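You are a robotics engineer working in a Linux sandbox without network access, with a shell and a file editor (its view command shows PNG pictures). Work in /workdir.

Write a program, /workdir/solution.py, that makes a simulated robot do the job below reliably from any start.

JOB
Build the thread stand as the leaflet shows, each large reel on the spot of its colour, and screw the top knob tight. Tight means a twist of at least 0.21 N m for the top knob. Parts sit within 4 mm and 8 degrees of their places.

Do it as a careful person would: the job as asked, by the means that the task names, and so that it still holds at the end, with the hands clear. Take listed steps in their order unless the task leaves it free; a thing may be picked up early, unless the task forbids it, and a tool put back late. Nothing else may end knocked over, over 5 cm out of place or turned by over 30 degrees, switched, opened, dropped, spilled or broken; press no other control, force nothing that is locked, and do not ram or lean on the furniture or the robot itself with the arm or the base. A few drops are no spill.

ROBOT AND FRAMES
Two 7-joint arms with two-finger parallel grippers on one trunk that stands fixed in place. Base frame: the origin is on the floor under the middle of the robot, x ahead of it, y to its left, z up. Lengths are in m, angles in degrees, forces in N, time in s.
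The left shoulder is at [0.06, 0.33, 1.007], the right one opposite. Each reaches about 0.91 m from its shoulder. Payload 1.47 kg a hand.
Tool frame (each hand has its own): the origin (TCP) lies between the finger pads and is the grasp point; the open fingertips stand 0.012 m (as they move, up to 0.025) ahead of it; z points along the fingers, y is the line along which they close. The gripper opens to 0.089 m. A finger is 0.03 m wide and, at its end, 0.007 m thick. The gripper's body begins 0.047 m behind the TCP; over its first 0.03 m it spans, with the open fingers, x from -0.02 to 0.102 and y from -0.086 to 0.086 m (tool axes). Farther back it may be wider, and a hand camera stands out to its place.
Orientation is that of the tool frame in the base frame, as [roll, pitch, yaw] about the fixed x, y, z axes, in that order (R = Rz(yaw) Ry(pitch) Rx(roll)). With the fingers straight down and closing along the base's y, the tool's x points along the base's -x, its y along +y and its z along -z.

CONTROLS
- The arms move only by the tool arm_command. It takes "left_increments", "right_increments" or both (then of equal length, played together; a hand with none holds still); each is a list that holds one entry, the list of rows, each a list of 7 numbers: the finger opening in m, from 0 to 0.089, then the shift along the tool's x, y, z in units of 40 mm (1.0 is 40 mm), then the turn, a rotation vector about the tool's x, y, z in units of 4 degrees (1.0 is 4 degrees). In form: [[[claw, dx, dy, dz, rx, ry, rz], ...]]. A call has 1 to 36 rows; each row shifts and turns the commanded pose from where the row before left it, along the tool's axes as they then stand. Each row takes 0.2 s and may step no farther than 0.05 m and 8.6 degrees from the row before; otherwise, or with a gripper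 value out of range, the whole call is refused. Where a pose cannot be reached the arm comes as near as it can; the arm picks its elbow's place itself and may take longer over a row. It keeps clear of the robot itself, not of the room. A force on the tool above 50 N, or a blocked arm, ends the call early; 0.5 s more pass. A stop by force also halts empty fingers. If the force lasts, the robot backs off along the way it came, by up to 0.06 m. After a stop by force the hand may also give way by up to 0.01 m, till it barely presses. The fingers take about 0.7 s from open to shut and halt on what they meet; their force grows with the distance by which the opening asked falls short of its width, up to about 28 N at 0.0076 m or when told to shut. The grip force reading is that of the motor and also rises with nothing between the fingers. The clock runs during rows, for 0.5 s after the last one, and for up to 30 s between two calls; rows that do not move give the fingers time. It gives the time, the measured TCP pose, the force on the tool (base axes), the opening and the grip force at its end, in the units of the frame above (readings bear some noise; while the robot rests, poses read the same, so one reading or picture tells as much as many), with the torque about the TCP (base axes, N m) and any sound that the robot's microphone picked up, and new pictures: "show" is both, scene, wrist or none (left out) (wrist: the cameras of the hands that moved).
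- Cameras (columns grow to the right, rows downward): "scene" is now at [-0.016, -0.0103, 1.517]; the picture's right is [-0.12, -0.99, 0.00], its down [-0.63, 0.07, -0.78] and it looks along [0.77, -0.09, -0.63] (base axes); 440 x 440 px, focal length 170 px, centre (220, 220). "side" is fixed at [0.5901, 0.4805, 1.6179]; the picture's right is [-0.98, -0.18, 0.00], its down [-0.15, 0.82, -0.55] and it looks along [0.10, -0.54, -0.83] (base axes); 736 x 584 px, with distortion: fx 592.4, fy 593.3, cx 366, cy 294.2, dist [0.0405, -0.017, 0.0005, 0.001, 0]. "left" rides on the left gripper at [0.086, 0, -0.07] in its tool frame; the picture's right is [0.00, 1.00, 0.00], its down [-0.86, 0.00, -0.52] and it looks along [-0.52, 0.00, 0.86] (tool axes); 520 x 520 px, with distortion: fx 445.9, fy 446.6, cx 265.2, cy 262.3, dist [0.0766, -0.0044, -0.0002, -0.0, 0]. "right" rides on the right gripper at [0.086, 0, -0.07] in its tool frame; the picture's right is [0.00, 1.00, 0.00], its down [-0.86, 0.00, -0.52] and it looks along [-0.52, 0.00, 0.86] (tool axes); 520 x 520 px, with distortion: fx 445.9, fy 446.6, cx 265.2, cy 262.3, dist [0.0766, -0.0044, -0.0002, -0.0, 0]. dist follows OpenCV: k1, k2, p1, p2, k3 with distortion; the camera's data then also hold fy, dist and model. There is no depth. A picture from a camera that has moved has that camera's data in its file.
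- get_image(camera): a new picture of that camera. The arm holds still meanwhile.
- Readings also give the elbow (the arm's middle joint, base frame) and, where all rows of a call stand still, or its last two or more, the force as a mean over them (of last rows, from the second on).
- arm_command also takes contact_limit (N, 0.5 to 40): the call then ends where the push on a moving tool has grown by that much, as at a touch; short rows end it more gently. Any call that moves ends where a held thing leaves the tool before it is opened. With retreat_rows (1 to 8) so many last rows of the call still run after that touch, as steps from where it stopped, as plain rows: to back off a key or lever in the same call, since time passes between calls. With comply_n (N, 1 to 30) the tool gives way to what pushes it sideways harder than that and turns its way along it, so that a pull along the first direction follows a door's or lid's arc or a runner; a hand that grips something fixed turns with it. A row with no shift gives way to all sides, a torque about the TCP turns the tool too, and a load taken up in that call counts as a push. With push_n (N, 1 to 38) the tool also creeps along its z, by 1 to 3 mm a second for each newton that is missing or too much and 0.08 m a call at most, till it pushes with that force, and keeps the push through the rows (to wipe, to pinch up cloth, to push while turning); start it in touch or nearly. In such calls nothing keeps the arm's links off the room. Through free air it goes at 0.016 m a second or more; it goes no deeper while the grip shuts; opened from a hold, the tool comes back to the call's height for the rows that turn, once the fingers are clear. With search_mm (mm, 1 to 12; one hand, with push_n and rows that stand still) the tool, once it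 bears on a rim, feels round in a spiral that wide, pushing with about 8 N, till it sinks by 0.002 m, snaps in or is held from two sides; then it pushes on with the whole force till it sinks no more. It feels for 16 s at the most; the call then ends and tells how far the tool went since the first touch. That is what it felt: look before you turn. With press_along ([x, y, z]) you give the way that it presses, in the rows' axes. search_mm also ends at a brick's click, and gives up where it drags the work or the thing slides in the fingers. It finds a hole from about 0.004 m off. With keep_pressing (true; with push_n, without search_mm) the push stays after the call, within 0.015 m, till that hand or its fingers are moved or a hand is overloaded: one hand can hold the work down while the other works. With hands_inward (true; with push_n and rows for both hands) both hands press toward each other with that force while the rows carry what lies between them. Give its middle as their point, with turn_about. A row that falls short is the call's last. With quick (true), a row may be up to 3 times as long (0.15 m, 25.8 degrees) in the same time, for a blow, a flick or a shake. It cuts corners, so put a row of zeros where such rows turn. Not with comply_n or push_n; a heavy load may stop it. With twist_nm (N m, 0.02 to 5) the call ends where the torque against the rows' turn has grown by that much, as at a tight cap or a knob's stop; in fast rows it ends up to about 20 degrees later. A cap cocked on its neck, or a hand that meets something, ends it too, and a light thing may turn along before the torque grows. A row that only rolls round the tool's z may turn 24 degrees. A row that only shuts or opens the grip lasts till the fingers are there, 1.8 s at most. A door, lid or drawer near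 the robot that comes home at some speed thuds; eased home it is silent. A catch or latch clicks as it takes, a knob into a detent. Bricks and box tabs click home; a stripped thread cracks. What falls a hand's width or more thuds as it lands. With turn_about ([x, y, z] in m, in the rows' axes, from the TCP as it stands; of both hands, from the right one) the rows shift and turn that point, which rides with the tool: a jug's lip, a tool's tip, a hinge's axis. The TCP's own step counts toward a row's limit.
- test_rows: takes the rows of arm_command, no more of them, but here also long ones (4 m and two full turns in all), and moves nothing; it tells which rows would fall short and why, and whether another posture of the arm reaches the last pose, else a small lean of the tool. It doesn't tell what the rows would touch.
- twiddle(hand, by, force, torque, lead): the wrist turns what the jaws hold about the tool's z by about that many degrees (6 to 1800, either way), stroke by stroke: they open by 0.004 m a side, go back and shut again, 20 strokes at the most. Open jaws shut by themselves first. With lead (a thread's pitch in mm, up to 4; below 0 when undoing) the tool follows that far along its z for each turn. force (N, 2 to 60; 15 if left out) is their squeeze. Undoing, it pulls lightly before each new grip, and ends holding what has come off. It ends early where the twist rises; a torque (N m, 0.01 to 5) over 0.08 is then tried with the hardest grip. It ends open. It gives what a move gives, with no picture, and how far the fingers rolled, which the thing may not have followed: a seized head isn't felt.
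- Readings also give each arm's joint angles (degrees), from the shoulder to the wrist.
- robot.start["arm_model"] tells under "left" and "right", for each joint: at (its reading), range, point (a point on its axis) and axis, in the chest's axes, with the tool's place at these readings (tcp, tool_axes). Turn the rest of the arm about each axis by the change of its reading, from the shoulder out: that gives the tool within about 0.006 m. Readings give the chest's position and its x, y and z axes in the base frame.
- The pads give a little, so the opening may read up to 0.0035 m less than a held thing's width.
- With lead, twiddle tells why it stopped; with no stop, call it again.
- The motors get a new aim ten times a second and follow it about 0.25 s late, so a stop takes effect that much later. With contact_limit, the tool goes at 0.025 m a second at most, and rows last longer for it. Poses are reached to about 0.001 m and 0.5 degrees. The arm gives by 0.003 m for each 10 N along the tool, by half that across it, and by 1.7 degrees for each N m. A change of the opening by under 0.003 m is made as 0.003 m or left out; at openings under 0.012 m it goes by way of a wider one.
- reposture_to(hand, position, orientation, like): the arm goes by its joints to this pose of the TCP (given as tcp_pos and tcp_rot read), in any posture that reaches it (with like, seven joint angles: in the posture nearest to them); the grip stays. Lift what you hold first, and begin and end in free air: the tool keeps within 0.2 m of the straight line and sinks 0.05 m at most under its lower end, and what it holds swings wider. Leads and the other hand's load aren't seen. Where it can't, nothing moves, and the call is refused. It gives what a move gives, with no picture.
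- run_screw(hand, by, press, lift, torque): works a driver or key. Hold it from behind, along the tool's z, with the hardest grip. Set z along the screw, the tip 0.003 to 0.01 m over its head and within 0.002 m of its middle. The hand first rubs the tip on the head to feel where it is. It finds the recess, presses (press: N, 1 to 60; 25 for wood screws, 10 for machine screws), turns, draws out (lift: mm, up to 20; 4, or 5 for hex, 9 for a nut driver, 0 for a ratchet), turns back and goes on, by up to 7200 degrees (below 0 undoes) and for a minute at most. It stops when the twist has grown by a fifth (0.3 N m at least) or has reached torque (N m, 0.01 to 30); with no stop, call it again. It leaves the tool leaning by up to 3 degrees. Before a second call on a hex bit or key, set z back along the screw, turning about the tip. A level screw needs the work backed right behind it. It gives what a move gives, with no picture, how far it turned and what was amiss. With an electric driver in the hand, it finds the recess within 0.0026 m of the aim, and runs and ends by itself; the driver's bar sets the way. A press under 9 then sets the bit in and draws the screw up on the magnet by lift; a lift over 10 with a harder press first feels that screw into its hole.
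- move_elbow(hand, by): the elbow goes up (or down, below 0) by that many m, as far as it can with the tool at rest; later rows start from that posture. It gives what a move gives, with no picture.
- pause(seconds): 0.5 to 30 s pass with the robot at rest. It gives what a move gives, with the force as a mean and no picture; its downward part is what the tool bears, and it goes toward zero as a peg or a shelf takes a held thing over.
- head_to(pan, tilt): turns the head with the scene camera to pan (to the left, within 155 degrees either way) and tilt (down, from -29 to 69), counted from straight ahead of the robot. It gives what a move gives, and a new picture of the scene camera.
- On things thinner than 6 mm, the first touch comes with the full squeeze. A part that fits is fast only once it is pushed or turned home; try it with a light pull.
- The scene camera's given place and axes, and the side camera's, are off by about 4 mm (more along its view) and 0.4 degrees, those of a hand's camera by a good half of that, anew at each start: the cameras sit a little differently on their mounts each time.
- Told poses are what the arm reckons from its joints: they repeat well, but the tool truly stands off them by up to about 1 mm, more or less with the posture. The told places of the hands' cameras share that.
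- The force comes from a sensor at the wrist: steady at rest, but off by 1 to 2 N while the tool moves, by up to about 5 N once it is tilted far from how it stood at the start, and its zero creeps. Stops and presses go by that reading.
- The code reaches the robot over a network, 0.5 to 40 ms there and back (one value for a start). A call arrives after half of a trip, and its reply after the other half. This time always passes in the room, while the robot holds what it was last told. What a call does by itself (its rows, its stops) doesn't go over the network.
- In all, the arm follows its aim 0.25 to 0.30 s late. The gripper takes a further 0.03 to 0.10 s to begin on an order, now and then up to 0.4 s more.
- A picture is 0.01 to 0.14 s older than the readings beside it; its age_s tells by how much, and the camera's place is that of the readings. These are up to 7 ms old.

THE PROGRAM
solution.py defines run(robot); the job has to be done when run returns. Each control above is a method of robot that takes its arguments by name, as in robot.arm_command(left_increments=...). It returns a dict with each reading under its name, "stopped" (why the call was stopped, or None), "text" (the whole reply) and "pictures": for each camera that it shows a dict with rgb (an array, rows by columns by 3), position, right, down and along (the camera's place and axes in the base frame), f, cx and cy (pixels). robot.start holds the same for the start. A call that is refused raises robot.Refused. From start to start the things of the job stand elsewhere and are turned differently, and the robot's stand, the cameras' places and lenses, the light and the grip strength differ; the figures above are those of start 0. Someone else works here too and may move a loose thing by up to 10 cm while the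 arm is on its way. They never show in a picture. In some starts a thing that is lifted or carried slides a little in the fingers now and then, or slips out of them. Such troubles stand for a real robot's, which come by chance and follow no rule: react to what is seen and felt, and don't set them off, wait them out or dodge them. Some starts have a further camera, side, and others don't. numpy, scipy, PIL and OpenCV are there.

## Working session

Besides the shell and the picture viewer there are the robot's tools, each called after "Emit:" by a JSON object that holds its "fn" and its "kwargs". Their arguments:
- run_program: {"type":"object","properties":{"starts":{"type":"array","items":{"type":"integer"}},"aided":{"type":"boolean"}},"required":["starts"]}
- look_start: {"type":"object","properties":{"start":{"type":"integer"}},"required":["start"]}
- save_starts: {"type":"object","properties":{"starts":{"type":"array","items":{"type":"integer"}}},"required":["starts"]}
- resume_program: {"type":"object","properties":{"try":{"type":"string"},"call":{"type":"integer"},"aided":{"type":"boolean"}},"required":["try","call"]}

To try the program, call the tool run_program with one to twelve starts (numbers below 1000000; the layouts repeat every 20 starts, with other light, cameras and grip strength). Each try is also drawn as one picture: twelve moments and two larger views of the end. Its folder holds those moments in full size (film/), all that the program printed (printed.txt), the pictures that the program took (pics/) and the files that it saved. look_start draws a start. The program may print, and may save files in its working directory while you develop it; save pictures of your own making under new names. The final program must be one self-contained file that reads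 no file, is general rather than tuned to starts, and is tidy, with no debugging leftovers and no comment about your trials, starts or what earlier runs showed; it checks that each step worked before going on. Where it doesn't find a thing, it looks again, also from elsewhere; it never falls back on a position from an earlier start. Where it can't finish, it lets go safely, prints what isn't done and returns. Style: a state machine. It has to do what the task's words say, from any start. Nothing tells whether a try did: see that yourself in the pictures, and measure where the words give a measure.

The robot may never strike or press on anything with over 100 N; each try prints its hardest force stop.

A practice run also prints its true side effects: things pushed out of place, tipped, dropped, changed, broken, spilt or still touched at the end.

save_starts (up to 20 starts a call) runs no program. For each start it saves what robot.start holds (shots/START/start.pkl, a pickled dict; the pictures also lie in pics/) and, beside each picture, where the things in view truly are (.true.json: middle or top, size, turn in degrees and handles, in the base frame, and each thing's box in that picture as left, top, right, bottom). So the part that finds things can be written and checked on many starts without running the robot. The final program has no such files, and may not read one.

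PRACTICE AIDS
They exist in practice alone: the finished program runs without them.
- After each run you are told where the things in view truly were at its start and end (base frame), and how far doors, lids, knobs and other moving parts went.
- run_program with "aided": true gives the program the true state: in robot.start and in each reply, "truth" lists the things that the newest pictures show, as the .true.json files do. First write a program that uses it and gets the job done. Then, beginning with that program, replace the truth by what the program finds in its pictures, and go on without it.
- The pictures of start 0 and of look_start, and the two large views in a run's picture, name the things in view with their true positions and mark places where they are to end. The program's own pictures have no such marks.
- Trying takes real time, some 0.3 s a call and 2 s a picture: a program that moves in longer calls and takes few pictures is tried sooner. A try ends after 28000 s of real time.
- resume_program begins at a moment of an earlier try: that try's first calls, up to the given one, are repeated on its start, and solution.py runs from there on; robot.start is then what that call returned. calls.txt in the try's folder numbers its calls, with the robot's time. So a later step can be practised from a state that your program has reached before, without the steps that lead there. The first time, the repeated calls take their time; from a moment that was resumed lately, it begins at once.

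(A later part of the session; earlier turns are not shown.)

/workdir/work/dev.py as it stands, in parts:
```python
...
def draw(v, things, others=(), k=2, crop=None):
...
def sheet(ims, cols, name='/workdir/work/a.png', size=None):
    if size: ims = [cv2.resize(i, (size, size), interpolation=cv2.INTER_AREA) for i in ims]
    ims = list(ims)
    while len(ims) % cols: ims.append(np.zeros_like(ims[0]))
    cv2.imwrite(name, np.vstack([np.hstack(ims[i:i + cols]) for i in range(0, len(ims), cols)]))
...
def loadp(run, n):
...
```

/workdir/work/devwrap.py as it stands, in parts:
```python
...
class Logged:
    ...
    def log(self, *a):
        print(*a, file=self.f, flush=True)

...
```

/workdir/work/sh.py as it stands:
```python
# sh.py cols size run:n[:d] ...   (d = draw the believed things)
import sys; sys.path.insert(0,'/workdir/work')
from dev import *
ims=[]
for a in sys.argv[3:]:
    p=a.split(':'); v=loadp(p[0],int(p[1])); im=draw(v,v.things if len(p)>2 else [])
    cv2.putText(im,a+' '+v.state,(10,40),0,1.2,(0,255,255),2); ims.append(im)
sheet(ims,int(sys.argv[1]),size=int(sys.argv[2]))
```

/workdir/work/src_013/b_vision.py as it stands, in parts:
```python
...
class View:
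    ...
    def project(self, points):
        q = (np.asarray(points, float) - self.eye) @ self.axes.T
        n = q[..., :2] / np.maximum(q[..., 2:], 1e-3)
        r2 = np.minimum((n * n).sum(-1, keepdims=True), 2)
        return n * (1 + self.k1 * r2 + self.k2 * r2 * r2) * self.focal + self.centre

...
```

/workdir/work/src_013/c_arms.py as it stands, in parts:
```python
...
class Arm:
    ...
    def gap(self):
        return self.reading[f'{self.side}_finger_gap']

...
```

```bash
cd /workdir && grep -A22 "== approach t496" runs/013_start133/log.txt | grep -v "joints allow" | cut -c1-250 | tail -8; grep -A24 "== lower t5[01]" runs/013_start133/log.txt | grep -v "joints allow" | cut -c1-270; echo; grep -B14 "== release t197" runs/013_start133/log.txt | grep -v "joints allow" | cut -c1-250;  grep -A8 "== release t197" runs/013_start133/log.txt | grep -v "joints allow" | cut -c1-250; ls runs/013_start133 | grep -E "p03[0-3]"
```

```text
      fit small(602.9,-263.7,748.1;t0.1 y0) -> (603.2,-263.9,749.0;t0.1 y0) s0.89 n213 v1.00
== grasp t504 left small(603.2,-263.9,749.0;t0.1 y0) pitch35 -> small reel 2 small(665.7,157.7,861.9;t0.0 y-0)
   #323 t505 cpu0.1 w2 arm_com l n2  -> p(599.3,-259.9,832.7) r(-179.8,-35.2,-45.0) gap40.0 F(2.0,-1.9,-2.2) T(0.12,0.08,0.02) J(48,56,-1,70,-4,19,6) 
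   #324 t507 cpu0.0 w5 arm_com l n9 {'contact_limit': 4} -> p(599.6,-259.6,792.2) r(-179.8,-35.2,-45.1) gap40.0 F(2.1,-1.5,-2.0) T(0.08,0.12,-0.01) J(48,60,-1,69,-4,16,7) 
   #325 t509 cpu0.0 w10 arm_com l n2  -> p(599.5,-259.7,792.4) r(179.9,-34.9,-44.9) gap28.1 F(2.7,-1.6,-1.0) T(0.07,0.06,-0.02) J(48,60,-0,68,-4,16,6) 
== carry t509 left small(603.4,-263.7,749.0;t0.1 y0) pitch35 -> small reel 2 small(665.7,157.7,861.9;t0.0 y-0)
   #327 t517 cpu0.0 w21 arm_com l n35  -> p(661.6,161.8,958.8) r(-179.6,-35.0,-60.0) gap27.6 F(1.7,-1.8,-2.3) T(0.08,0.10,-0.02) J(-38,25,53,108,12,33,-60) 
== align t517 left small(664.7,157.0,915.4;t0.3 y-15) pitch35 -> small reel 2 small(665.7,157.7,861.9;t0.0 y-0)

== align t192 left black(650.2,0.1,832.2;t0.2 y-15) pitch47 -> black reel black(649.6,0.4,771.9;t0.0 y-0)
   #119 pic left cpu0.0
      fit black(650.2,0.1,832.2;t0.2 y-15) -> (648.1,0.4,830.5;t1.2 y-15) s0.85 n172 v0.76
      fit base(671.0,-74.8,747.9;t0.0 y-0) -> (671.1,-74.8,749.1;t0.2 y-0) s0.94 n566 v0.45
   #120 t193 cpu0.1 w4 arm_com l n2  -> p(645.0,0.1,887.1) r(-179.7,-46.0,-30.5) gap33.3 F(2.2,-2.6,-2.4) T(0.17,0.02,0.13) J(27,28,8,116,25,-11,-25) 
   #121 pic left cpu0.0
      fit black(648.1,-2.4,832.3;t0.3 y-15) -> (647.8,-1.6,832.1;t0.4 y-15) s0.84 n168 v0.76
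      fit base(670.8,-73.7,747.9;t0.0 y-0) -> (670.8,-73.9,748.0;t0.0 y-0) s0.90 n555 v0.46
== lower t193 left black(647.8,-1.6,832.1;t0.4 y-15) pitch47 -> black reel black(647.8,-1.5,771.9;t0.0 y-0)
   #122 t196 cpu0.1 w14 arm_com l n14 {'contact_limit': 4} -> p(644.9,0.0,844.6) r(-179.8,-46.0,-30.3) gap33.3 F(2.8,-2.5,-1.7) T(0.11,0.06,0.06) J(22,34,12,116,22,-17,-25) STOP stopped in row 11 (left hand): the force on the tool changed by as much 
   #123 t197 cpu0.0 w10 arm_com l n6 {'contact_limit': 7} -> p(645.0,0.0,844.7) r(-179.7,-46.0,-30.4) gap33.3 F(2.0,-2.0,-0.7) T(0.12,0.07,0.07) J(23,34,12,116,22,-17,-25) STOP stopped in row 3 (left hand): the force on the tool changed by as much as
== release t197 left black(647.8,-1.7,789.7;t0.4 y-15) pitch47 -> black reel black(647.8,-1.5,771.9;t0.0 y-0)
== release t197 left black(647.8,-1.7,789.7;t0.4 y-15) pitch47 -> black reel black(647.8,-1.5,771.9;t0.0 y-0)
   #124 t198 cpu0.0 w3 arm_com l n2  -> p(645.0,0.0,844.6) r(-179.7,-46.0,-30.4) gap45.2 F(2.4,-1.9,-2.2) T(0.11,0.03,0.07) J(23,34,12,116,22,-17,-25) 
   #126 t200 cpu0.0 w2 arm_com l n3  -> p(644.9,0.4,889.5) r(179.6,-46.2,-29.9) gap45.2 F(3.0,-2.3,-2.2) T(0.15,0.08,0.08) J(26,28,8,116,24,-11,-24) 
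   #127 pic left cpu0.0
      fit base(671.8,-73.7,747.9;t0.0 y-0) -> (672.0,-73.9,748.6;t0.1 y-0) s0.88 n606 v0.52
      fit black(648.9,-1.5,771.9;t0.0 y-15) -> (648.4,-1.2,770.9;t0.1 y-15) s0.74 n154 v0.97
== choose t200 left black(648.4,-1.2,771.9;t0.0 y-15) pitch47 -> black reel black(647.8,-1.5,771.9;t0.0 y-0)
p0303_approach.pkl
p0309_align.pkl
p0315_release.pkl
p0322_approach.pkl
p0328_align.pkl
p0331_align.pkl
p0338_release.pkl
```

```bash
cd /workdir && grep -A22 "== align t517" runs/013_start133/log.txt | grep -v "joints allow" | cut -c1-250; python3 work/sh.py 3 520 013_start133:328:d 013_start133:331:d 013_start133:338 013_start133:121:d 013_start133:127 013_start133:$(ls runs/013_start133 | grep -E "p03[4-5].*survey" | head -1 | cut -c2-5)
```

```text
== align t517 left small(664.7,157.0,915.4;t0.3 y-15) pitch35 -> small reel 2 small(665.7,157.7,861.9;t0.0 y-0)
   #328 pic left cpu0.0
      fit small(664.7,157.0,915.4;t0.3 y-15) -> (663.3,158.9,913.5;t1.0 y-15) s0.66 n161 v0.79
      fit small(658.1,165.1,911.2;t14.1 y-14) -> (658.2,165.0,911.8;t14.1 y-14) s0.69 n132 v0.77
      fit small(658.9,164.5,911.5;t12.5 y-14) -> (658.7,164.6,911.6;t12.9 y-14) s0.71 n134 v0.77
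      fit small(658.9,164.3,911.5;t12.1 y-14) -> (658.9,164.5,911.6;t12.5 y-14) s0.70 n132 v0.77
      fit small(662.6,159.5,902.8;t0.5 y-15) -> (662.6,159.5,903.0;t0.4 y-15) s0.68 n145 v0.79
      fit small(659.1,165.4,911.6;t13.6 y-14) -> (659.0,165.3,911.8;t13.7 y-14) s0.71 n138 v0.77
      fit small(657.4,167.7,911.5;t18.5 y-13) -> (657.2,166.8,911.9;t17.5 y-13) s0.73 n136 v0.76
      fit tier(665.2,109.8,846.9;t0.0 y-1) -> (665.3,110.1,847.8;t0.0 y-0) s0.79 n224 v0.60
   #329 t520 cpu1.6 w7 arm_com l n3  -> p(665.2,159.8,971.0) r(-179.9,-35.5,-59.9) gap27.6 F(1.3,-1.9,-2.5) T(0.07,0.03,0.01) J(-38,25,54,106,12,35,-60) 
   #330 t520 cpu0.0 w4 arm_com l n2  -> p(664.2,159.9,970.6) r(-179.9,-35.5,-59.9) gap27.6 F(1.7,-1.5,-2.5) T(0.02,0.07,-0.04) J(-38,25,54,107,12,35,-60) 
   #331 pic left cpu0.0
      fit small(665.3,157.0,914.8;t0.4 y-15) -> (665.5,157.4,914.6;t0.7 y-15) s0.58 n127 v0.80
      fit small(660.8,163.4,923.1;t14.0 y-14) -> (660.8,163.3,924.0;t14.2 y-14) s0.66 n127 v0.77
      fit small(659.6,165.7,923.9;t18.7 y-13) -> (659.3,165.4,924.3;t18.5 y-13) s0.69 n125 v0.74
      fit small(662.3,162.0,923.2;t10.6 y-14) -> (662.2,162.1,923.2;t10.7 y-14) s0.66 n130 v0.75
      fit small(661.4,164.0,913.4;t12.6 y-14) -> (661.6,163.9,913.8;t12.5 y-14) s0.67 n112 v0.74
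      fit small(665.5,157.4,915.3;t0.4 y-15) -> (665.5,157.3,915.1;t0.4 y-15) s0.60 n128 v0.79
      fit small(665.3,157.5,914.9;t0.2 y-15) -> (665.5,157.4,914.7;t0.7 y-15) s0.60 n129 v0.80
      fit tier(665.3,110.1,846.9;t0.0 y-0) -> (665.5,110.3,848.4;t0.0 y-0) s0.80 n221 v0.61
```

View /workdir/work/a.png

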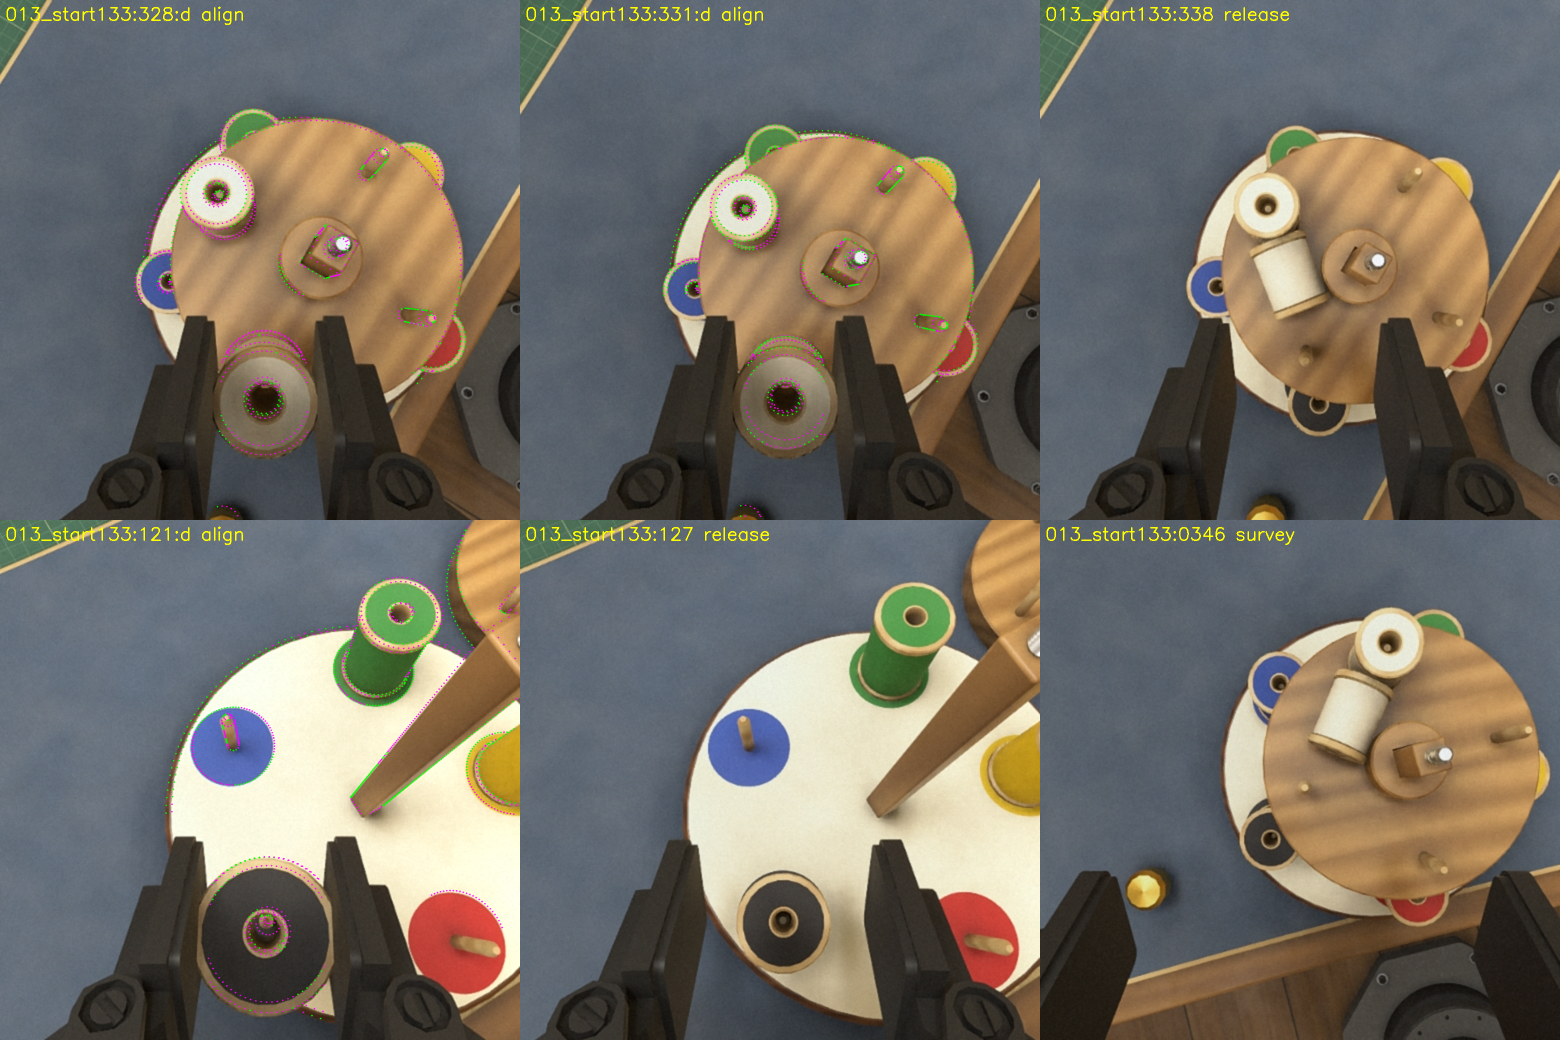

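```bash
cd /workdir && grep -A42 "== align t517" runs/013_start133/log.txt | grep -v "joints allow" | cut -c1-290 | tail -16; python3 - <<'EOF'
import sys; sys.path.insert(0,'/workdir/work')
from dev import *
ims=[]
for n in (309,328,331):
    v=loadp('013_start133',n); c=v.project(v.held.middle)
    v.rgb=np.clip(v.rgb.astype(float)*1.8,0,255).astype(np.uint8)
    ims+=[draw(v,[],k=3,crop=(c,85))]
sheet(ims,3)
EOF
```

```text
      fit small(665.3,157.5,914.9;t0.2 y-15) -> (665.5,157.4,914.7;t0.7 y-15) s0.60 n129 v0.80
      fit tier(665.3,110.1,846.9;t0.0 y-0) -> (665.5,110.3,848.4;t0.0 y-0) s0.80 n221 v0.61
   #332 t523 cpu1.5 w6 arm_com l n2  -> p(665.4,159.3,971.0) r(-179.9,-34.6,-59.8) gap27.6 F(1.5,-1.9,-2.1) T(0.12,0.07,-0.01) J(-37,25,52,106,11,36,-59) 
== lower t523 left small(666.3,157.5,915.0;t0.2 y-15) pitch35 -> small reel 2 small(665.8,157.3,861.9;t0.0 y-0)
   #333 t526 cpu0.0 w12 arm_com l n13 {'contact_limit': 4} -> p(665.3,159.4,937.2) r(-179.9,-34.6,-59.8) gap27.6 F(1.6,-1.2,-1.4) T(0.03,0.07,-0.03) J(-35,28,51,108,10,31,-60) STOP stopped in row 10 (left hand): the force on the tool changed by as much as was asked; the commanded pose now 
   #334 t527 cpu0.0 w11 arm_com l n6 {'contact_limit': 7} -> p(665.9,159.4,936.8) r(-180.0,-34.6,-59.8) gap27.6 F(1.5,-1.5,-1.8) T(0.01,0.07,-0.04) J(-35,28,51,108,10,31,-60) STOP stopped in row 3 (left hand): the force on the tool changed by as much as was asked; the commanded pose now li
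== release t527 left small(666.7,157.6,880.8;t0.3 y-15) pitch35 -> small reel 2 small(665.8,157.3,861.9;t0.0 y-0)
   #335 t528 cpu0.0 w10 arm_com l n2  -> p(665.1,159.4,937.0) r(-180.0,-34.6,-59.8) gap39.5 F(1.5,-1.6,-2.4) T(0.03,0.05,-0.02) J(-35,28,51,108,10,31,-60) 
   #337 t529 cpu0.0 w3 arm_com l n3  -> p(665.1,159.2,978.0) r(-180.0,-34.6,-59.8) gap39.5 F(1.4,-1.6,-2.2) T(0.06,0.06,-0.01) J(-37,24,52,105,12,37,-58) 
   #338 pic left cpu0.0
      fit tier(665.2,109.2,846.9;t0.0 y-1) -> (665.6,109.2,848.5;t0.0 y-1) s0.75 n211 v0.61
      fit small(666.2,156.2,861.9;t0.0 y-15) -> (666.4,151.5,864.1;t0.0 y-15) s0.12 n17 v0.98
== choose t529 left small(666.2,156.2,861.9;t0.0 y-15) pitch35 -> small reel 2 small(665.8,157.3,861.9;t0.0 y-0)
== survey t529 
   #340 t531 cpu0.0 w4 arm_com l n4  -> p(664.8,158.8,1027.5) r(-179.9,-34.5,-59.8) gap39.5 F(1.3,-1.4,-2.1) T(0.03,0.05,-0.02) J(-38,21,54,101,13,44,-57) 
   #341 t532 cpu0.0 w5 repostu l n0  -> p(629.4,165.6,1027.3) r(-179.9,-31.1,-15.1) gap39.5 F(2.1,-1.5,-1.0) T(0.19,0.17,0.10) J(12,2,4,117,-2,30,2) 
```

View /workdir/work/a.png

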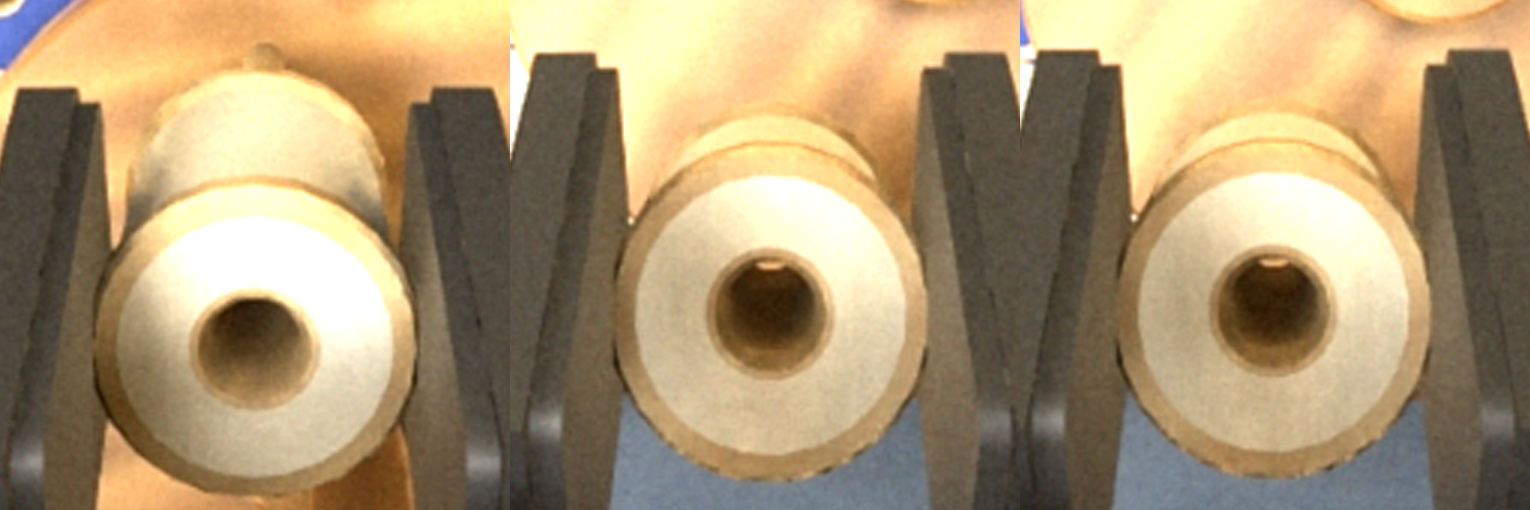

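```bash
cd /workdir; cat work/t33.py; cat > work/t49.py <<'EOF'
"""short stops in lower: believed height at release over the goal"""
import re,glob,os
for f in sorted(glob.glob('runs/01[0-9]_*/log.txt')):
    L=[l for l in open(f) if 'joints allow' not in l]
    for i,l in enumerate(L):
        m=re.match(r'== release t(\d+) (\w+) (\w+)\(([-\d.]+),([-\d.]+),([-\d.]+);t([\d.]+).*pitch(-?\d+) -> (.*?) ?\w+\(([-\d.]+),([-\d.]+),([-\d.]+)',l)
        if m and m[3]!='knob' and float(m[6])-float(m[12])>4 and float(m[7])<20:
            j=max(k for k in range(i) if L[k].startswith('== lower') or L[k].startswith('== shift'))
            gaps=re.findall(r'gap([\d.]+)',''.join(L[j-6:i])); 
            nxt=[x for x in L[i+1:i+12] if 'fit '+m[3] in x]
            print(f[5:-8],'t'+m[1],m[2],m[3],'pitch',m[8],'seat' if m[9] else 'board','short %.1f'%(float(m[6])-float(m[12])),'calls',i-j-1,'search' if 'search' in ''.join(L[j:i]) else '',gaps[-3:],nxt[0].split(')')[-1].strip() if nxt else '')
EOF
python3 work/t49.py
```

```text
import sys,re,glob
for run in sys.argv[1:]:
  for f in sorted(glob.glob('/workdir/runs/%s_start*/log.txt'%run)):
    L=open(f).read().split('\n'); out=[]
    for i,l in enumerate(L):
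        if l.startswith('== align') and not any(x.startswith('== lower') for x in L[max(0,i-4):i]):
            kind=l.split()[4].split('(')[0]; fits=[]
            for m in L[i+1:i+25]:
                if m.strip().startswith('fit '+kind+'('): fits.append(m)
                elif fits and ('arm_com' in m or '==' in m): break
            if not fits: continue
            num=lambda s:[float(x) for x in re.findall(r'-?\d+\.?\d*',s)]
            a=num(fits[0].split('->')[0]); best=max(fits,key=lambda m:float(re.search(r' s([\d.]+)',m).group(1))); b=num(best.split('->')[1])
            if abs(b[2]-a[2])>3.5 or b[3]>4: out.append('%s dz%.0f t%.0f s%.2f'%(kind,b[2]-a[2],b[3],b[5]))
    print(f.split('/')[-2],'SLIPS',open(f).read().count('left the tool'),out)
010_start38 t206 right red pitch 35 seat short 9.2 calls 8 search ['33.2', '33.2', '33.2'] s0.85 n188 v0.98
010_start38 t423 right small pitch 20 seat short 9.1 calls 2  ['28.0', '28.0', '28.0'] s0.76 n199 v1.00
013_start127 t585 right small pitch 57 seat short 8.8 calls 4 search ['28.1', '28.1', '28.1'] s0.93 n183 v0.97
013_start132 t645 left small pitch 35 seat short 9.8 calls 4 search ['28.1', '28.1', '28.1'] s0.88 n175 v0.97
013_start133 t197 left black pitch 47 seat short 17.8 calls 2  ['33.3', '33.3', '33.3'] s0.74 n154 v0.97
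013_start133 t527 left small pitch 35 seat short 18.9 calls 2  ['27.6', '27.6', '27.6'] s0.12 n17 v0.98
```

```bash
cd /workdir; wc -l src/*.py; cat src/f_job.py
```

```text
   348 src/a_shapes.py
   385 src/b_vision.py
   259 src/c_arms.py
   209 src/d_scene.py
   373 src/e_plan.py
   447 src/f_job.py
  2021 total


# ---------------------------------------------------------------- the job

LOOKOUTS = [(0.75, 0), (0.7, 0.25), (0.7, -0.25), (0.6, 0.13), (0.6, -0.13), (0.6, 0.4), (0.6, -0.4),
            (0.88, 0.17), (0.88, -0.17), (0.8, 0.45), (0.8, -0.45), (0.45, 0.25), (0.45, -0.25)]
SURVEY_HEIGHT, SURVEY_DISTANCE = 1.2, 0.45
THREAD_PITCH, THREAD_LENGTH = 1.0 * MM, 6.5 * MM
TIGHTENING_TWIST, TIGHT = 0.31, 0.245
KNOB_FACET = 30
MOST_SLIDE = 20 * MM                    # how far a part may have slid down in the fingers unseen
MOST_SETBACKS, MOST_CHOICES, MOST_DEAD_ENDS = 20, 70, 4


class Job:
    """The state machine.  Each state is a method that does one step, checks it, and returns the next state."""

    def __init__(self, robot):
        self.robot, self.scene = robot, Scene()
        self.arms = [Arm(robot, 'left'), Arm(robot, 'right')]
        self.planner = Planner(self.scene, self.arms)
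        self.move, self.choices, self.setbacks, self.surveys, self.dead_ends = None, 0, 0, 0, 0
        self.stand_in_doubt, self.knob_twist = False, 0.0

    def run(self):
        state = self.prepare
        while state:
            try:
                state = state()
            except (Setback, self.robot.Refused) as trouble:
                print(f'Setback: {trouble}')
                self.setbacks += 1
                if self.move and not isinstance(trouble, Slip):
                    self.move.arm.failed.append(self.move.stance)
                state = self.recover if self.setbacks < MOST_SETBACKS else self.finish

    # what several states need

    def park(self, arm):
        if not arm.resting:
            self.fly(arm, arm.rest)

    def rise(self, arm):
        """Takes an empty hand high above all things, and nearer to its shoulder if the arm would fall short."""
        for spare in (0, 0.05, 0.1, 0.2):
            high = self.planner.aloft(arm, arm.stance, spare)
            try:
                if high[2] > arm.stance[2] + 5 * MM:
                    self.planner.go(arm, high)
                return
            except OutOfReach:
                arm.draw_back()
        raise Setback(f'the {arm.side} hand cannot rise')

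    def fly(self, arm, stance):
        """Takes an empty hand up and over to a place high above this stance."""
        self.rise(arm)
        try:
            arm.reposture(self.planner.aloft(arm, stance))
        except self.robot.Refused:
            self.planner.go(arm, self.planner.aloft(arm, stance))

    def travel(self, arm, stance, opening):
        """Takes an empty hand to this stance, with the other out of its way."""
        for other in self.arms:
            if other is not arm:
                self.park(other)
        self.fly(arm, stance)
        if abs(opening - arm.opening) > MM:
            arm.set_fingers(opening)
        if length((stance - arm.stance)[:3]) > 3 * MM:
            self.planner.go(arm, stance)

    def look_at(self, point, distance, **choice):
        arm, stance = self.planner.lookout(point, distance, **choice)
        if not arm:
            return None
        self.travel(arm, stance, WIDE_OPEN)
        return arm.look()

    def look_down(self, xy):
        return self.look_at(np.r_[xy, self.scene.level or SURVEY_HEIGHT - SURVEY_DISTANCE], SURVEY_DISTANCE)

    def keep_track(self, view, but=None):
        """Notes what a picture shows of the stand and the loose things; returns whether the stand shows."""
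        shows = self.scene.track_stand(view)
        self.scene.track_loose(view, but)
        return shows

    def grasp_stance(self, site):
        """The stance in which the fingers have the planned hold on the part at site."""
        move, handle = self.move, site.handle(self.move.side)
        heading = min(self.planner.headings(handle), key=lambda h: abs(wrap(h - move.stance[3])))
        move.stance = stances_at(handle, np.array([heading]), move.pitch, anchor(handle.shape, move.pitch, handle.tilt > 20))[0]
        return move.stance

    def placing_stance(self):
        """The stance, near the present heading, in which the held part has its goal's pose."""
        arm, goal = self.move.arm, self.move.goal
        heading = arm.stance_of(arm.pose)[3]
        if goal.seat and goal.shape.period:
            heading += wrap(goal.pose.yaw - arm.held.pose.yaw, goal.shape.period)
        return stances_at(goal, np.array([heading]), pitch_of(arm.grip), arm.grip.p)[0]

    def hover(self, stance):
        return raised(stance, self.planner.lift(self.move.goal) if self.move.goal.seat else OVER_BOARD)

    def measure_grip(self, view):
        """Measures how the part lies in the fingers, where it may have slid or swung."""
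        arm, thing = self.move.arm, self.move.thing
        others, pad = self.scene.others(thing), arm.pose.carry(UP * 10 * MM)
        fit = view.fit(thing, others, 3 * MM, (3 * MM, 2, 4))
        if fit.score < 0.68:
            fits = []
            for pitch, sunk in itertools.product(range(-24, 25, 6), np.array([-3, 3, 9, 15]) * MM):
                swung = Pose(pad, Rotation.from_rotvec(pitch * arm.pose.R[:, 1], degrees=True).as_matrix())
                guess = Thing(thing.kind, (swung @ thing.pose.shifted(-pad)).shifted(-sunk * UP))
                fits.append(view.fit(guess, others, 8 * MM, (4 * MM, 4, 4), (9, 5)))
            fits = [view.fit(Thing(thing.kind, rough.pose), others, 0, (4 * MM, 4, 4))
                    for rough in sorted(fits, key=lambda rough: -rough.score)[:6]]
            fit = max([fit, *fits], key=lambda one: one.score + 0.02 * (one is fit)
                      - 0.006 * angle_between(one.pose.axis, thing.pose.axis))
        if fit.score > 0.45:
            thing.pose = fit.pose
            arm.hold(thing)

    # getting ready

    def prepare(self):
        """Turns both hands so that their cameras face the work."""
        for arm in self.arms * 2:
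            if not arm.resting:
                try:
                    arm.reposture(arm.rest)
                except self.robot.Refused:
                    continue
        if not all(arm.resting for arm in self.arms):
            print('The arms cannot get ready.')
            return self.finish
        return self.find_base

    def find_base(self):
        """Finds the base, and by its size in the picture the height of the board."""
        scene = self.scene
        for xy in LOOKOUTS:
            view = self.look_down(xy)
            anywhere = np.arange(0.6, 0.93, 0.008), Finder.UPRIGHT, lambda xy: True
            found = view and Finder(view, []).find(['base'], [anywhere], (0.02, 0.2, 5))
            view = found and self.look_at(found[0].pose.p, 0.4)
            fit = view and view.fit(found[0], [], 8 * MM, (0.02, 0.1, 5))
            if fit and fit.score > 0.6:
                scene.level = fit.pose.p[2]
                scene.add([Thing('base', Pose(fit.pose.p, turn('z', fit.pose.yaw)))])
                return self.survey
        print('The base is nowhere to be seen.')
        return self.finish

    def find_stand(self):
        """Finds the stand again after it was moved."""
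        for offset in [(0, 0), *polar(0.08, np.arange(0, 360, 90))]:
            view = self.look_down(self.scene.base.pose.p[:2] + offset)
            if view and any(self.scene.track_stand(view, reach, yaw) for reach, yaw in ((0.01, 4), (0.13, 30))):
                self.keep_track(view)
                self.stand_in_doubt = False
                return self.choose
        print('The stand is nowhere to be seen.')
        return self.finish

    def survey(self):
        """Looks for the missing parts, first where they were last seen and then all over the board."""
        scene = self.scene
        near = [scene.last_seen[kind][:2] for kind in dict.fromkeys(scene.missing) if kind in scene.last_seen]
        places = sorted(LOOKOUTS, key=lambda xy: length(xy - near[0])) if near else LOOKOUTS
        for count, xy in enumerate(near + places):
            close = count < len(near) and self.look_at(np.r_[xy, scene.level], 0.33)
            view = close or self.look_down(xy)
            if view:
                if self.keep_track(view) is False:
                    scene.track_stand(view, 0.13, 30)
                postures = [Finder.LYING, Finder.UPRIGHT + Finder.INVERTED] if near or count > 3 or self.surveys else []
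                scene.discover(view, postures + [Finder.LEANING] * (count < len(near) or self.surveys > 0))
            if not scene.missing:
                return self.examine
        self.surveys, scene.phantoms = self.surveys + 1, []
        if self.surveys < 2:
            return self.survey
        print('Not found: ' + ', '.join(scene.missing))
        return self.finish

    def examine(self):
        """Looks closely along each part that seems to have toppled, to see that it is there and how it rests."""
        for thing in self.scene.loose:
            if thing.toppled:
                view = self.look_at(thing.middle, 0.2, headings=self.planner.headings(thing), tilts=(60, 0, 55, 10))
                if view:
                    self.scene.verify(view, thing)
        return self.choose

    # choosing

    def choose(self):
        """Decides on the next move: to draw the stand into reach, or to fill a seat of the leaflet's next step."""
        scene, planner = self.scene, self.planner
        self.move, self.choices = None, self.choices + 1
        if self.choices > MOST_CHOICES:
            return self.finish
        if self.stand_in_doubt:
            return self.find_stand
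        if scene.missing:
            return self.survey
        self.surveys = 0
        if not scene.open_seats():
            return self.inspect
        if planner.screwing_stretch(scene.base.pose.p[None, :2])[0] > FULL_STRETCH - 5 * MM:
            self.move = planner.drawing_move()
        else:
            self.move = planner.seating_move(scene.open_seats()[0])
        return self.approach if self.move else self.rethink

    def rethink(self):
        """With no move in sight, forgets the fallen parts, or else all loose ones, so that they are looked for anew."""
        scene = self.scene
        self.dead_ends += 1
        if self.dead_ends > MOST_DEAD_ENDS:
            print('No way to go on was found.')
            return self.finish
        fallen = [thing for thing in scene.loose if not scene.stands(thing)]
        for thing in fallen or scene.loose:
            (scene.dismiss if fallen else scene.forget)(thing)
        for arm in self.arms:
            arm.failed.clear()
        return self.choose

    # one move

    def approach(self):
        """Stops just short of the part and makes sure that it is still there, which way up, and not yet in its place."""
        scene, arm, thing = self.scene, self.move.arm, self.move.thing
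        opening = thing.handle(self.move.side).shape.grip + PLAY * (1 + (thing is scene.base))
        self.travel(arm, raised(self.grasp_stance(thing), standoff(thing)), opening)
        view = arm.look()
        shows = self.keep_track(view, but=thing)
        if thing in scene.stand:
            self.stand_in_doubt = not shows
            return self.grasp if shows else self.choose
        fit = view.fit(thing, scene.others(thing), 6 * MM, (3 * MM, 0.3 if thing.tilt < 3 else 4, 5))
        if fit.score < 0.5:
            scene.dismiss(thing)
            return self.choose
        planned, thing.pose = thing.pose, fit.pose
        if not thing.toppled:
            thing.pose = view.way_up(thing, scene.others(thing))
        if angle_between(thing.pose.axis, planned.axis) > 12 or scene.take_seat(thing):
            return self.choose
        return self.grasp

    def grasp(self):
        arm, thing = self.move.arm, self.move.thing
        stance = self.grasp_stance(thing)
        arm.nudge(raised(stance, standoff(thing)), 1.2 * MM)
        if arm.descend(standoff(thing)) and arm.pose.p[2] > stance[2] + 3 * MM:
            raise Setback(f'the fingers met something above the {thing.kind}')
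        arm.set_fingers(0)
        if not -6 * MM < arm.gap - thing.handle(self.move.side).shape.grip < 4 * MM:
            raise Setback(f'the fingers did not get the {thing.kind}')
        if thing in self.scene.stand:
            return self.draw
        aside, axis = arm.pose.R[:, 1], thing.pose.axis
        R = thing.pose.R if self.move.side else swing(axis, axis - aside * (aside @ axis)) @ thing.pose.R
        thing.pose = Pose(thing.middle + aside * (aside @ (arm.pose.p - thing.middle)) - R @ thing.shape.middle, R)
        arm.hold(thing)
        if thing.kind == 'knob' and self.move.goal.seat and length((thing.pose.p - self.move.goal.pose.p)[:2]) < 4 * MM:
            return self.screw
        return self.shift if self.move.side else self.carry

    def draw(self):
        """Slides the stand over the board."""
        arm, base, goal = self.move.arm, self.scene.base, self.move.goal
        start = arm.pose.p
        self.stand_in_doubt = True
        arm.follow([arm.stance + np.r_[(goal.pose.p - self.move.thing.pose.p)[:2], 0, 0, 0]], 10 * MM)
        self.scene.move_stand(base.pose, base.pose.shifted(arm.pose.p - start))
        arm.let_go(2 * PLAY)
        arm.move([raised(arm.stance, standoff(self.move.thing))])
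        return self.choose

    def shift(self):
        """Lays a part that is held by its ends down where it can be taken round its middle."""
        arm = self.move.arm
        self.planner.go(arm, raised(self.grasp_stance(self.move.goal), OVER_BOARD))
        arm.descend(OVER_BOARD + 6 * MM)
        return self.release

    def carry(self):
        move, planner = self.move, self.planner
        stance = planner.placing_stance(move.arm, move.goal)
        if stance is None:
            raise Setback(f'there is no room to put down the {move.thing.kind}')
        move.stance = stance
        planner.go(move.arm, self.hover(stance), to_stand=bool(move.goal.seat))
        return self.align

    def align(self):
        """Measures the held part and its seat in one picture and brings the one over the other."""
        scene, arm, goal = self.scene, self.move.arm, self.move.goal
        for _ in range(4):
            view = arm.look()
            self.measure_grip(view)
            if goal.seat:
                shows = scene.track_stand(view)
                if goal.seat.on_post and goal.kind != 'knob':
                    shows = scene.track_stud(view) or shows
                if shows is False:
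                    self.stand_in_doubt = True
                    raise Setback('the stand is not where it was')
                goal.pose = scene.seat_pose(goal.seat)
            hover = self.hover(self.placing_stance())
            off = hover - arm.stance_of(arm.pose)
            arm.nudge(hover, 0.5 * MM if goal.seat else 2 * MM)
            if length(off[:2]) < 3 * MM and length(off[3:]) < 2:
                return self.lower
        raise Setback(f'the {goal.kind} cannot be brought over its place')

    def lower(self):
        """Lowers the part by touch until it bears on its seat, feeling for the hole if it is held up at the tip."""
        move, arm, goal = self.move, self.move.arm, self.move.goal
        threaded = goal.seat and goal.kind == 'knob'
        above, seated = arm.stance, self.placing_stance()[2] + (THREAD_LENGTH if threaded else 0)
        for force in (4, 7, 7, 7, 7):
            before = arm.pose.p[2]
            touched = arm.descend(arm.stance[2] - seated + 8 * MM, force)
            short, stuck = arm.pose.p[2] - seated, before - arm.pose.p[2] < 1.5 * MM
            if threaded and short < THREAD_LENGTH / 2:
                return self.screw
            if not threaded and short < (MOST_SLIDE if stuck else 5 * MM):
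                if touched and abs(short) < 5 * MM and goal.tilt < 20:
                    self.scene.relevel(short)
                return self.release
            if stuck and goal.seat:
                arm.feel_in(2 * MM if goal.seat.on_post else 4 * MM, 6)
        arm.move([raised(arm.stance, above[2] - arm.stance[2])], 10 * MM)
        move.lowerings += 1
        if move.lowerings > 1:
            raise Setback(f'the {goal.kind} does not go down to its place')
        return self.align

    def screw(self):
        """Takes the knob square, starts it on its thread under a light push, and turns it until the twist rises."""
        arm, square = self.move.arm, self.grasp_stance(self.move.thing)
        if length((square - arm.stance)[:3]) > 3 * MM or abs(square[4] - arm.stance[4]) > 4:
            arm.let_go()
            arm.move([square], 5 * MM)
            arm.set_fingers(0)
        arm.held = None
        arm.roll(64, 8, push_n=4)
        for _ in range(3):
            if arm.twiddle(900, THREAD_PITCH, TIGHTENING_TWIST):
                break
        return self.test_knob

    def test_knob(self):
        """Measures the twist that the knob withstands.  The fingers hold best on its flats, so they sweep over one."""
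        arm = self.move.arm
        for _ in range(3):
            slack = arm.twist
            arm.set_fingers(0)
            for _ in range(0, KNOB_FACET + 6, 3):
                arm.roll(3, 0.5)
                self.knob_twist = max(self.knob_twist, arm.twist - slack)
                if self.knob_twist > TIGHT:
                    return self.release
            arm.twiddle(540, THREAD_PITCH, TIGHTENING_TWIST)
        raise Setback('the top knob is not tight yet')

    def release(self):
        """Lets go, draws back, and checks that the part sits where it should."""
        scene, arm, thing, goal = self.scene, self.move.arm, self.move.thing, self.move.goal
        arm.let_go()
        place = scene.seat_pose(goal.seat) if goal.seat else goal.pose
        thing.pose = Pose(place.p, swing(thing.pose.axis, place.axis) @ thing.pose.R)
        arm.move([raised(arm.stance, standoff(goal))])
        view = arm.look()
        thing.seat = goal.seat
        self.keep_track(view, but=thing)
        fit = view.fit(thing, scene.others(thing), 5 * MM, (10 * MM, 1, 4))
        if self.knob_twist > TIGHT:
            print('The top knob is tight.')
        elif fit.score < 0.45:
            scene.forget(thing)
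        else:
            thing.pose, thing.seat = fit.pose, None
            scene.take_seat(thing)
        return self.choose

    # troubles and the end

    def recover(self):
        """After a setback: puts back what is still held, frees the hand, and forgets what is no longer sure."""
        scene, move = self.scene, self.move
        self.move = None
        for arm in self.arms:
            if arm.held and not arm.has_slipped:
                self.move = self.planner.putting_back(arm)
                if self.move:
                    return self.carry
                self.put_down(arm)
            elif arm.held or arm.opening == 0:
                arm.let_go()
            if move and move.arm is arm:
                if move.thing in scene.loose:
                    scene.forget(move.thing)
                arm.follow([raised(arm.stance, 20 * MM)])
        return self.choose if scene.base else self.find_base

    def put_down(self, arm):
        arm.descend(arm.stance[2] - self.scene.level)
        arm.let_go()

    def inspect(self):
        """Looks the finished stand over."""
        scene = self.scene
        view = self.look_at(scene.base.pose.carry(UP * COLUMN_TOP), 0.3)
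        if view:
            scene.track_stand(view)
            for thing in scene.others(scene.base):
                fit = view.fit(thing, scene.others(thing), 3 * MM, (2 * MM, 0.5, 4))
                if fit.in_view > 0.6 and fit.score < 0.3:
                    print(f'The {thing.seat.name} no longer shows in its place.')
        return self.finish

    def finish(self):
        """Lets go of everything, takes the hands clear and tells what is not done."""
        for arm in self.arms:
            try:
                if arm.held and not arm.has_slipped:
                    self.put_down(arm)
                elif arm.held or arm.opening == 0:
                    arm.let_go()
                self.park(arm)
            except (Setback, self.robot.Refused) as trouble:
                print(f'The {arm.side} arm stays where it is: {trouble}')
        undone = [seat.name for step in self.scene.open_seats() for seat in step]
        print('Not done: ' + ', '.join(undone) if undone else f'The stand is built; its knob takes {self.knob_twist:.2f} N m.')


def run(robot):
    Job(robot).run()
```

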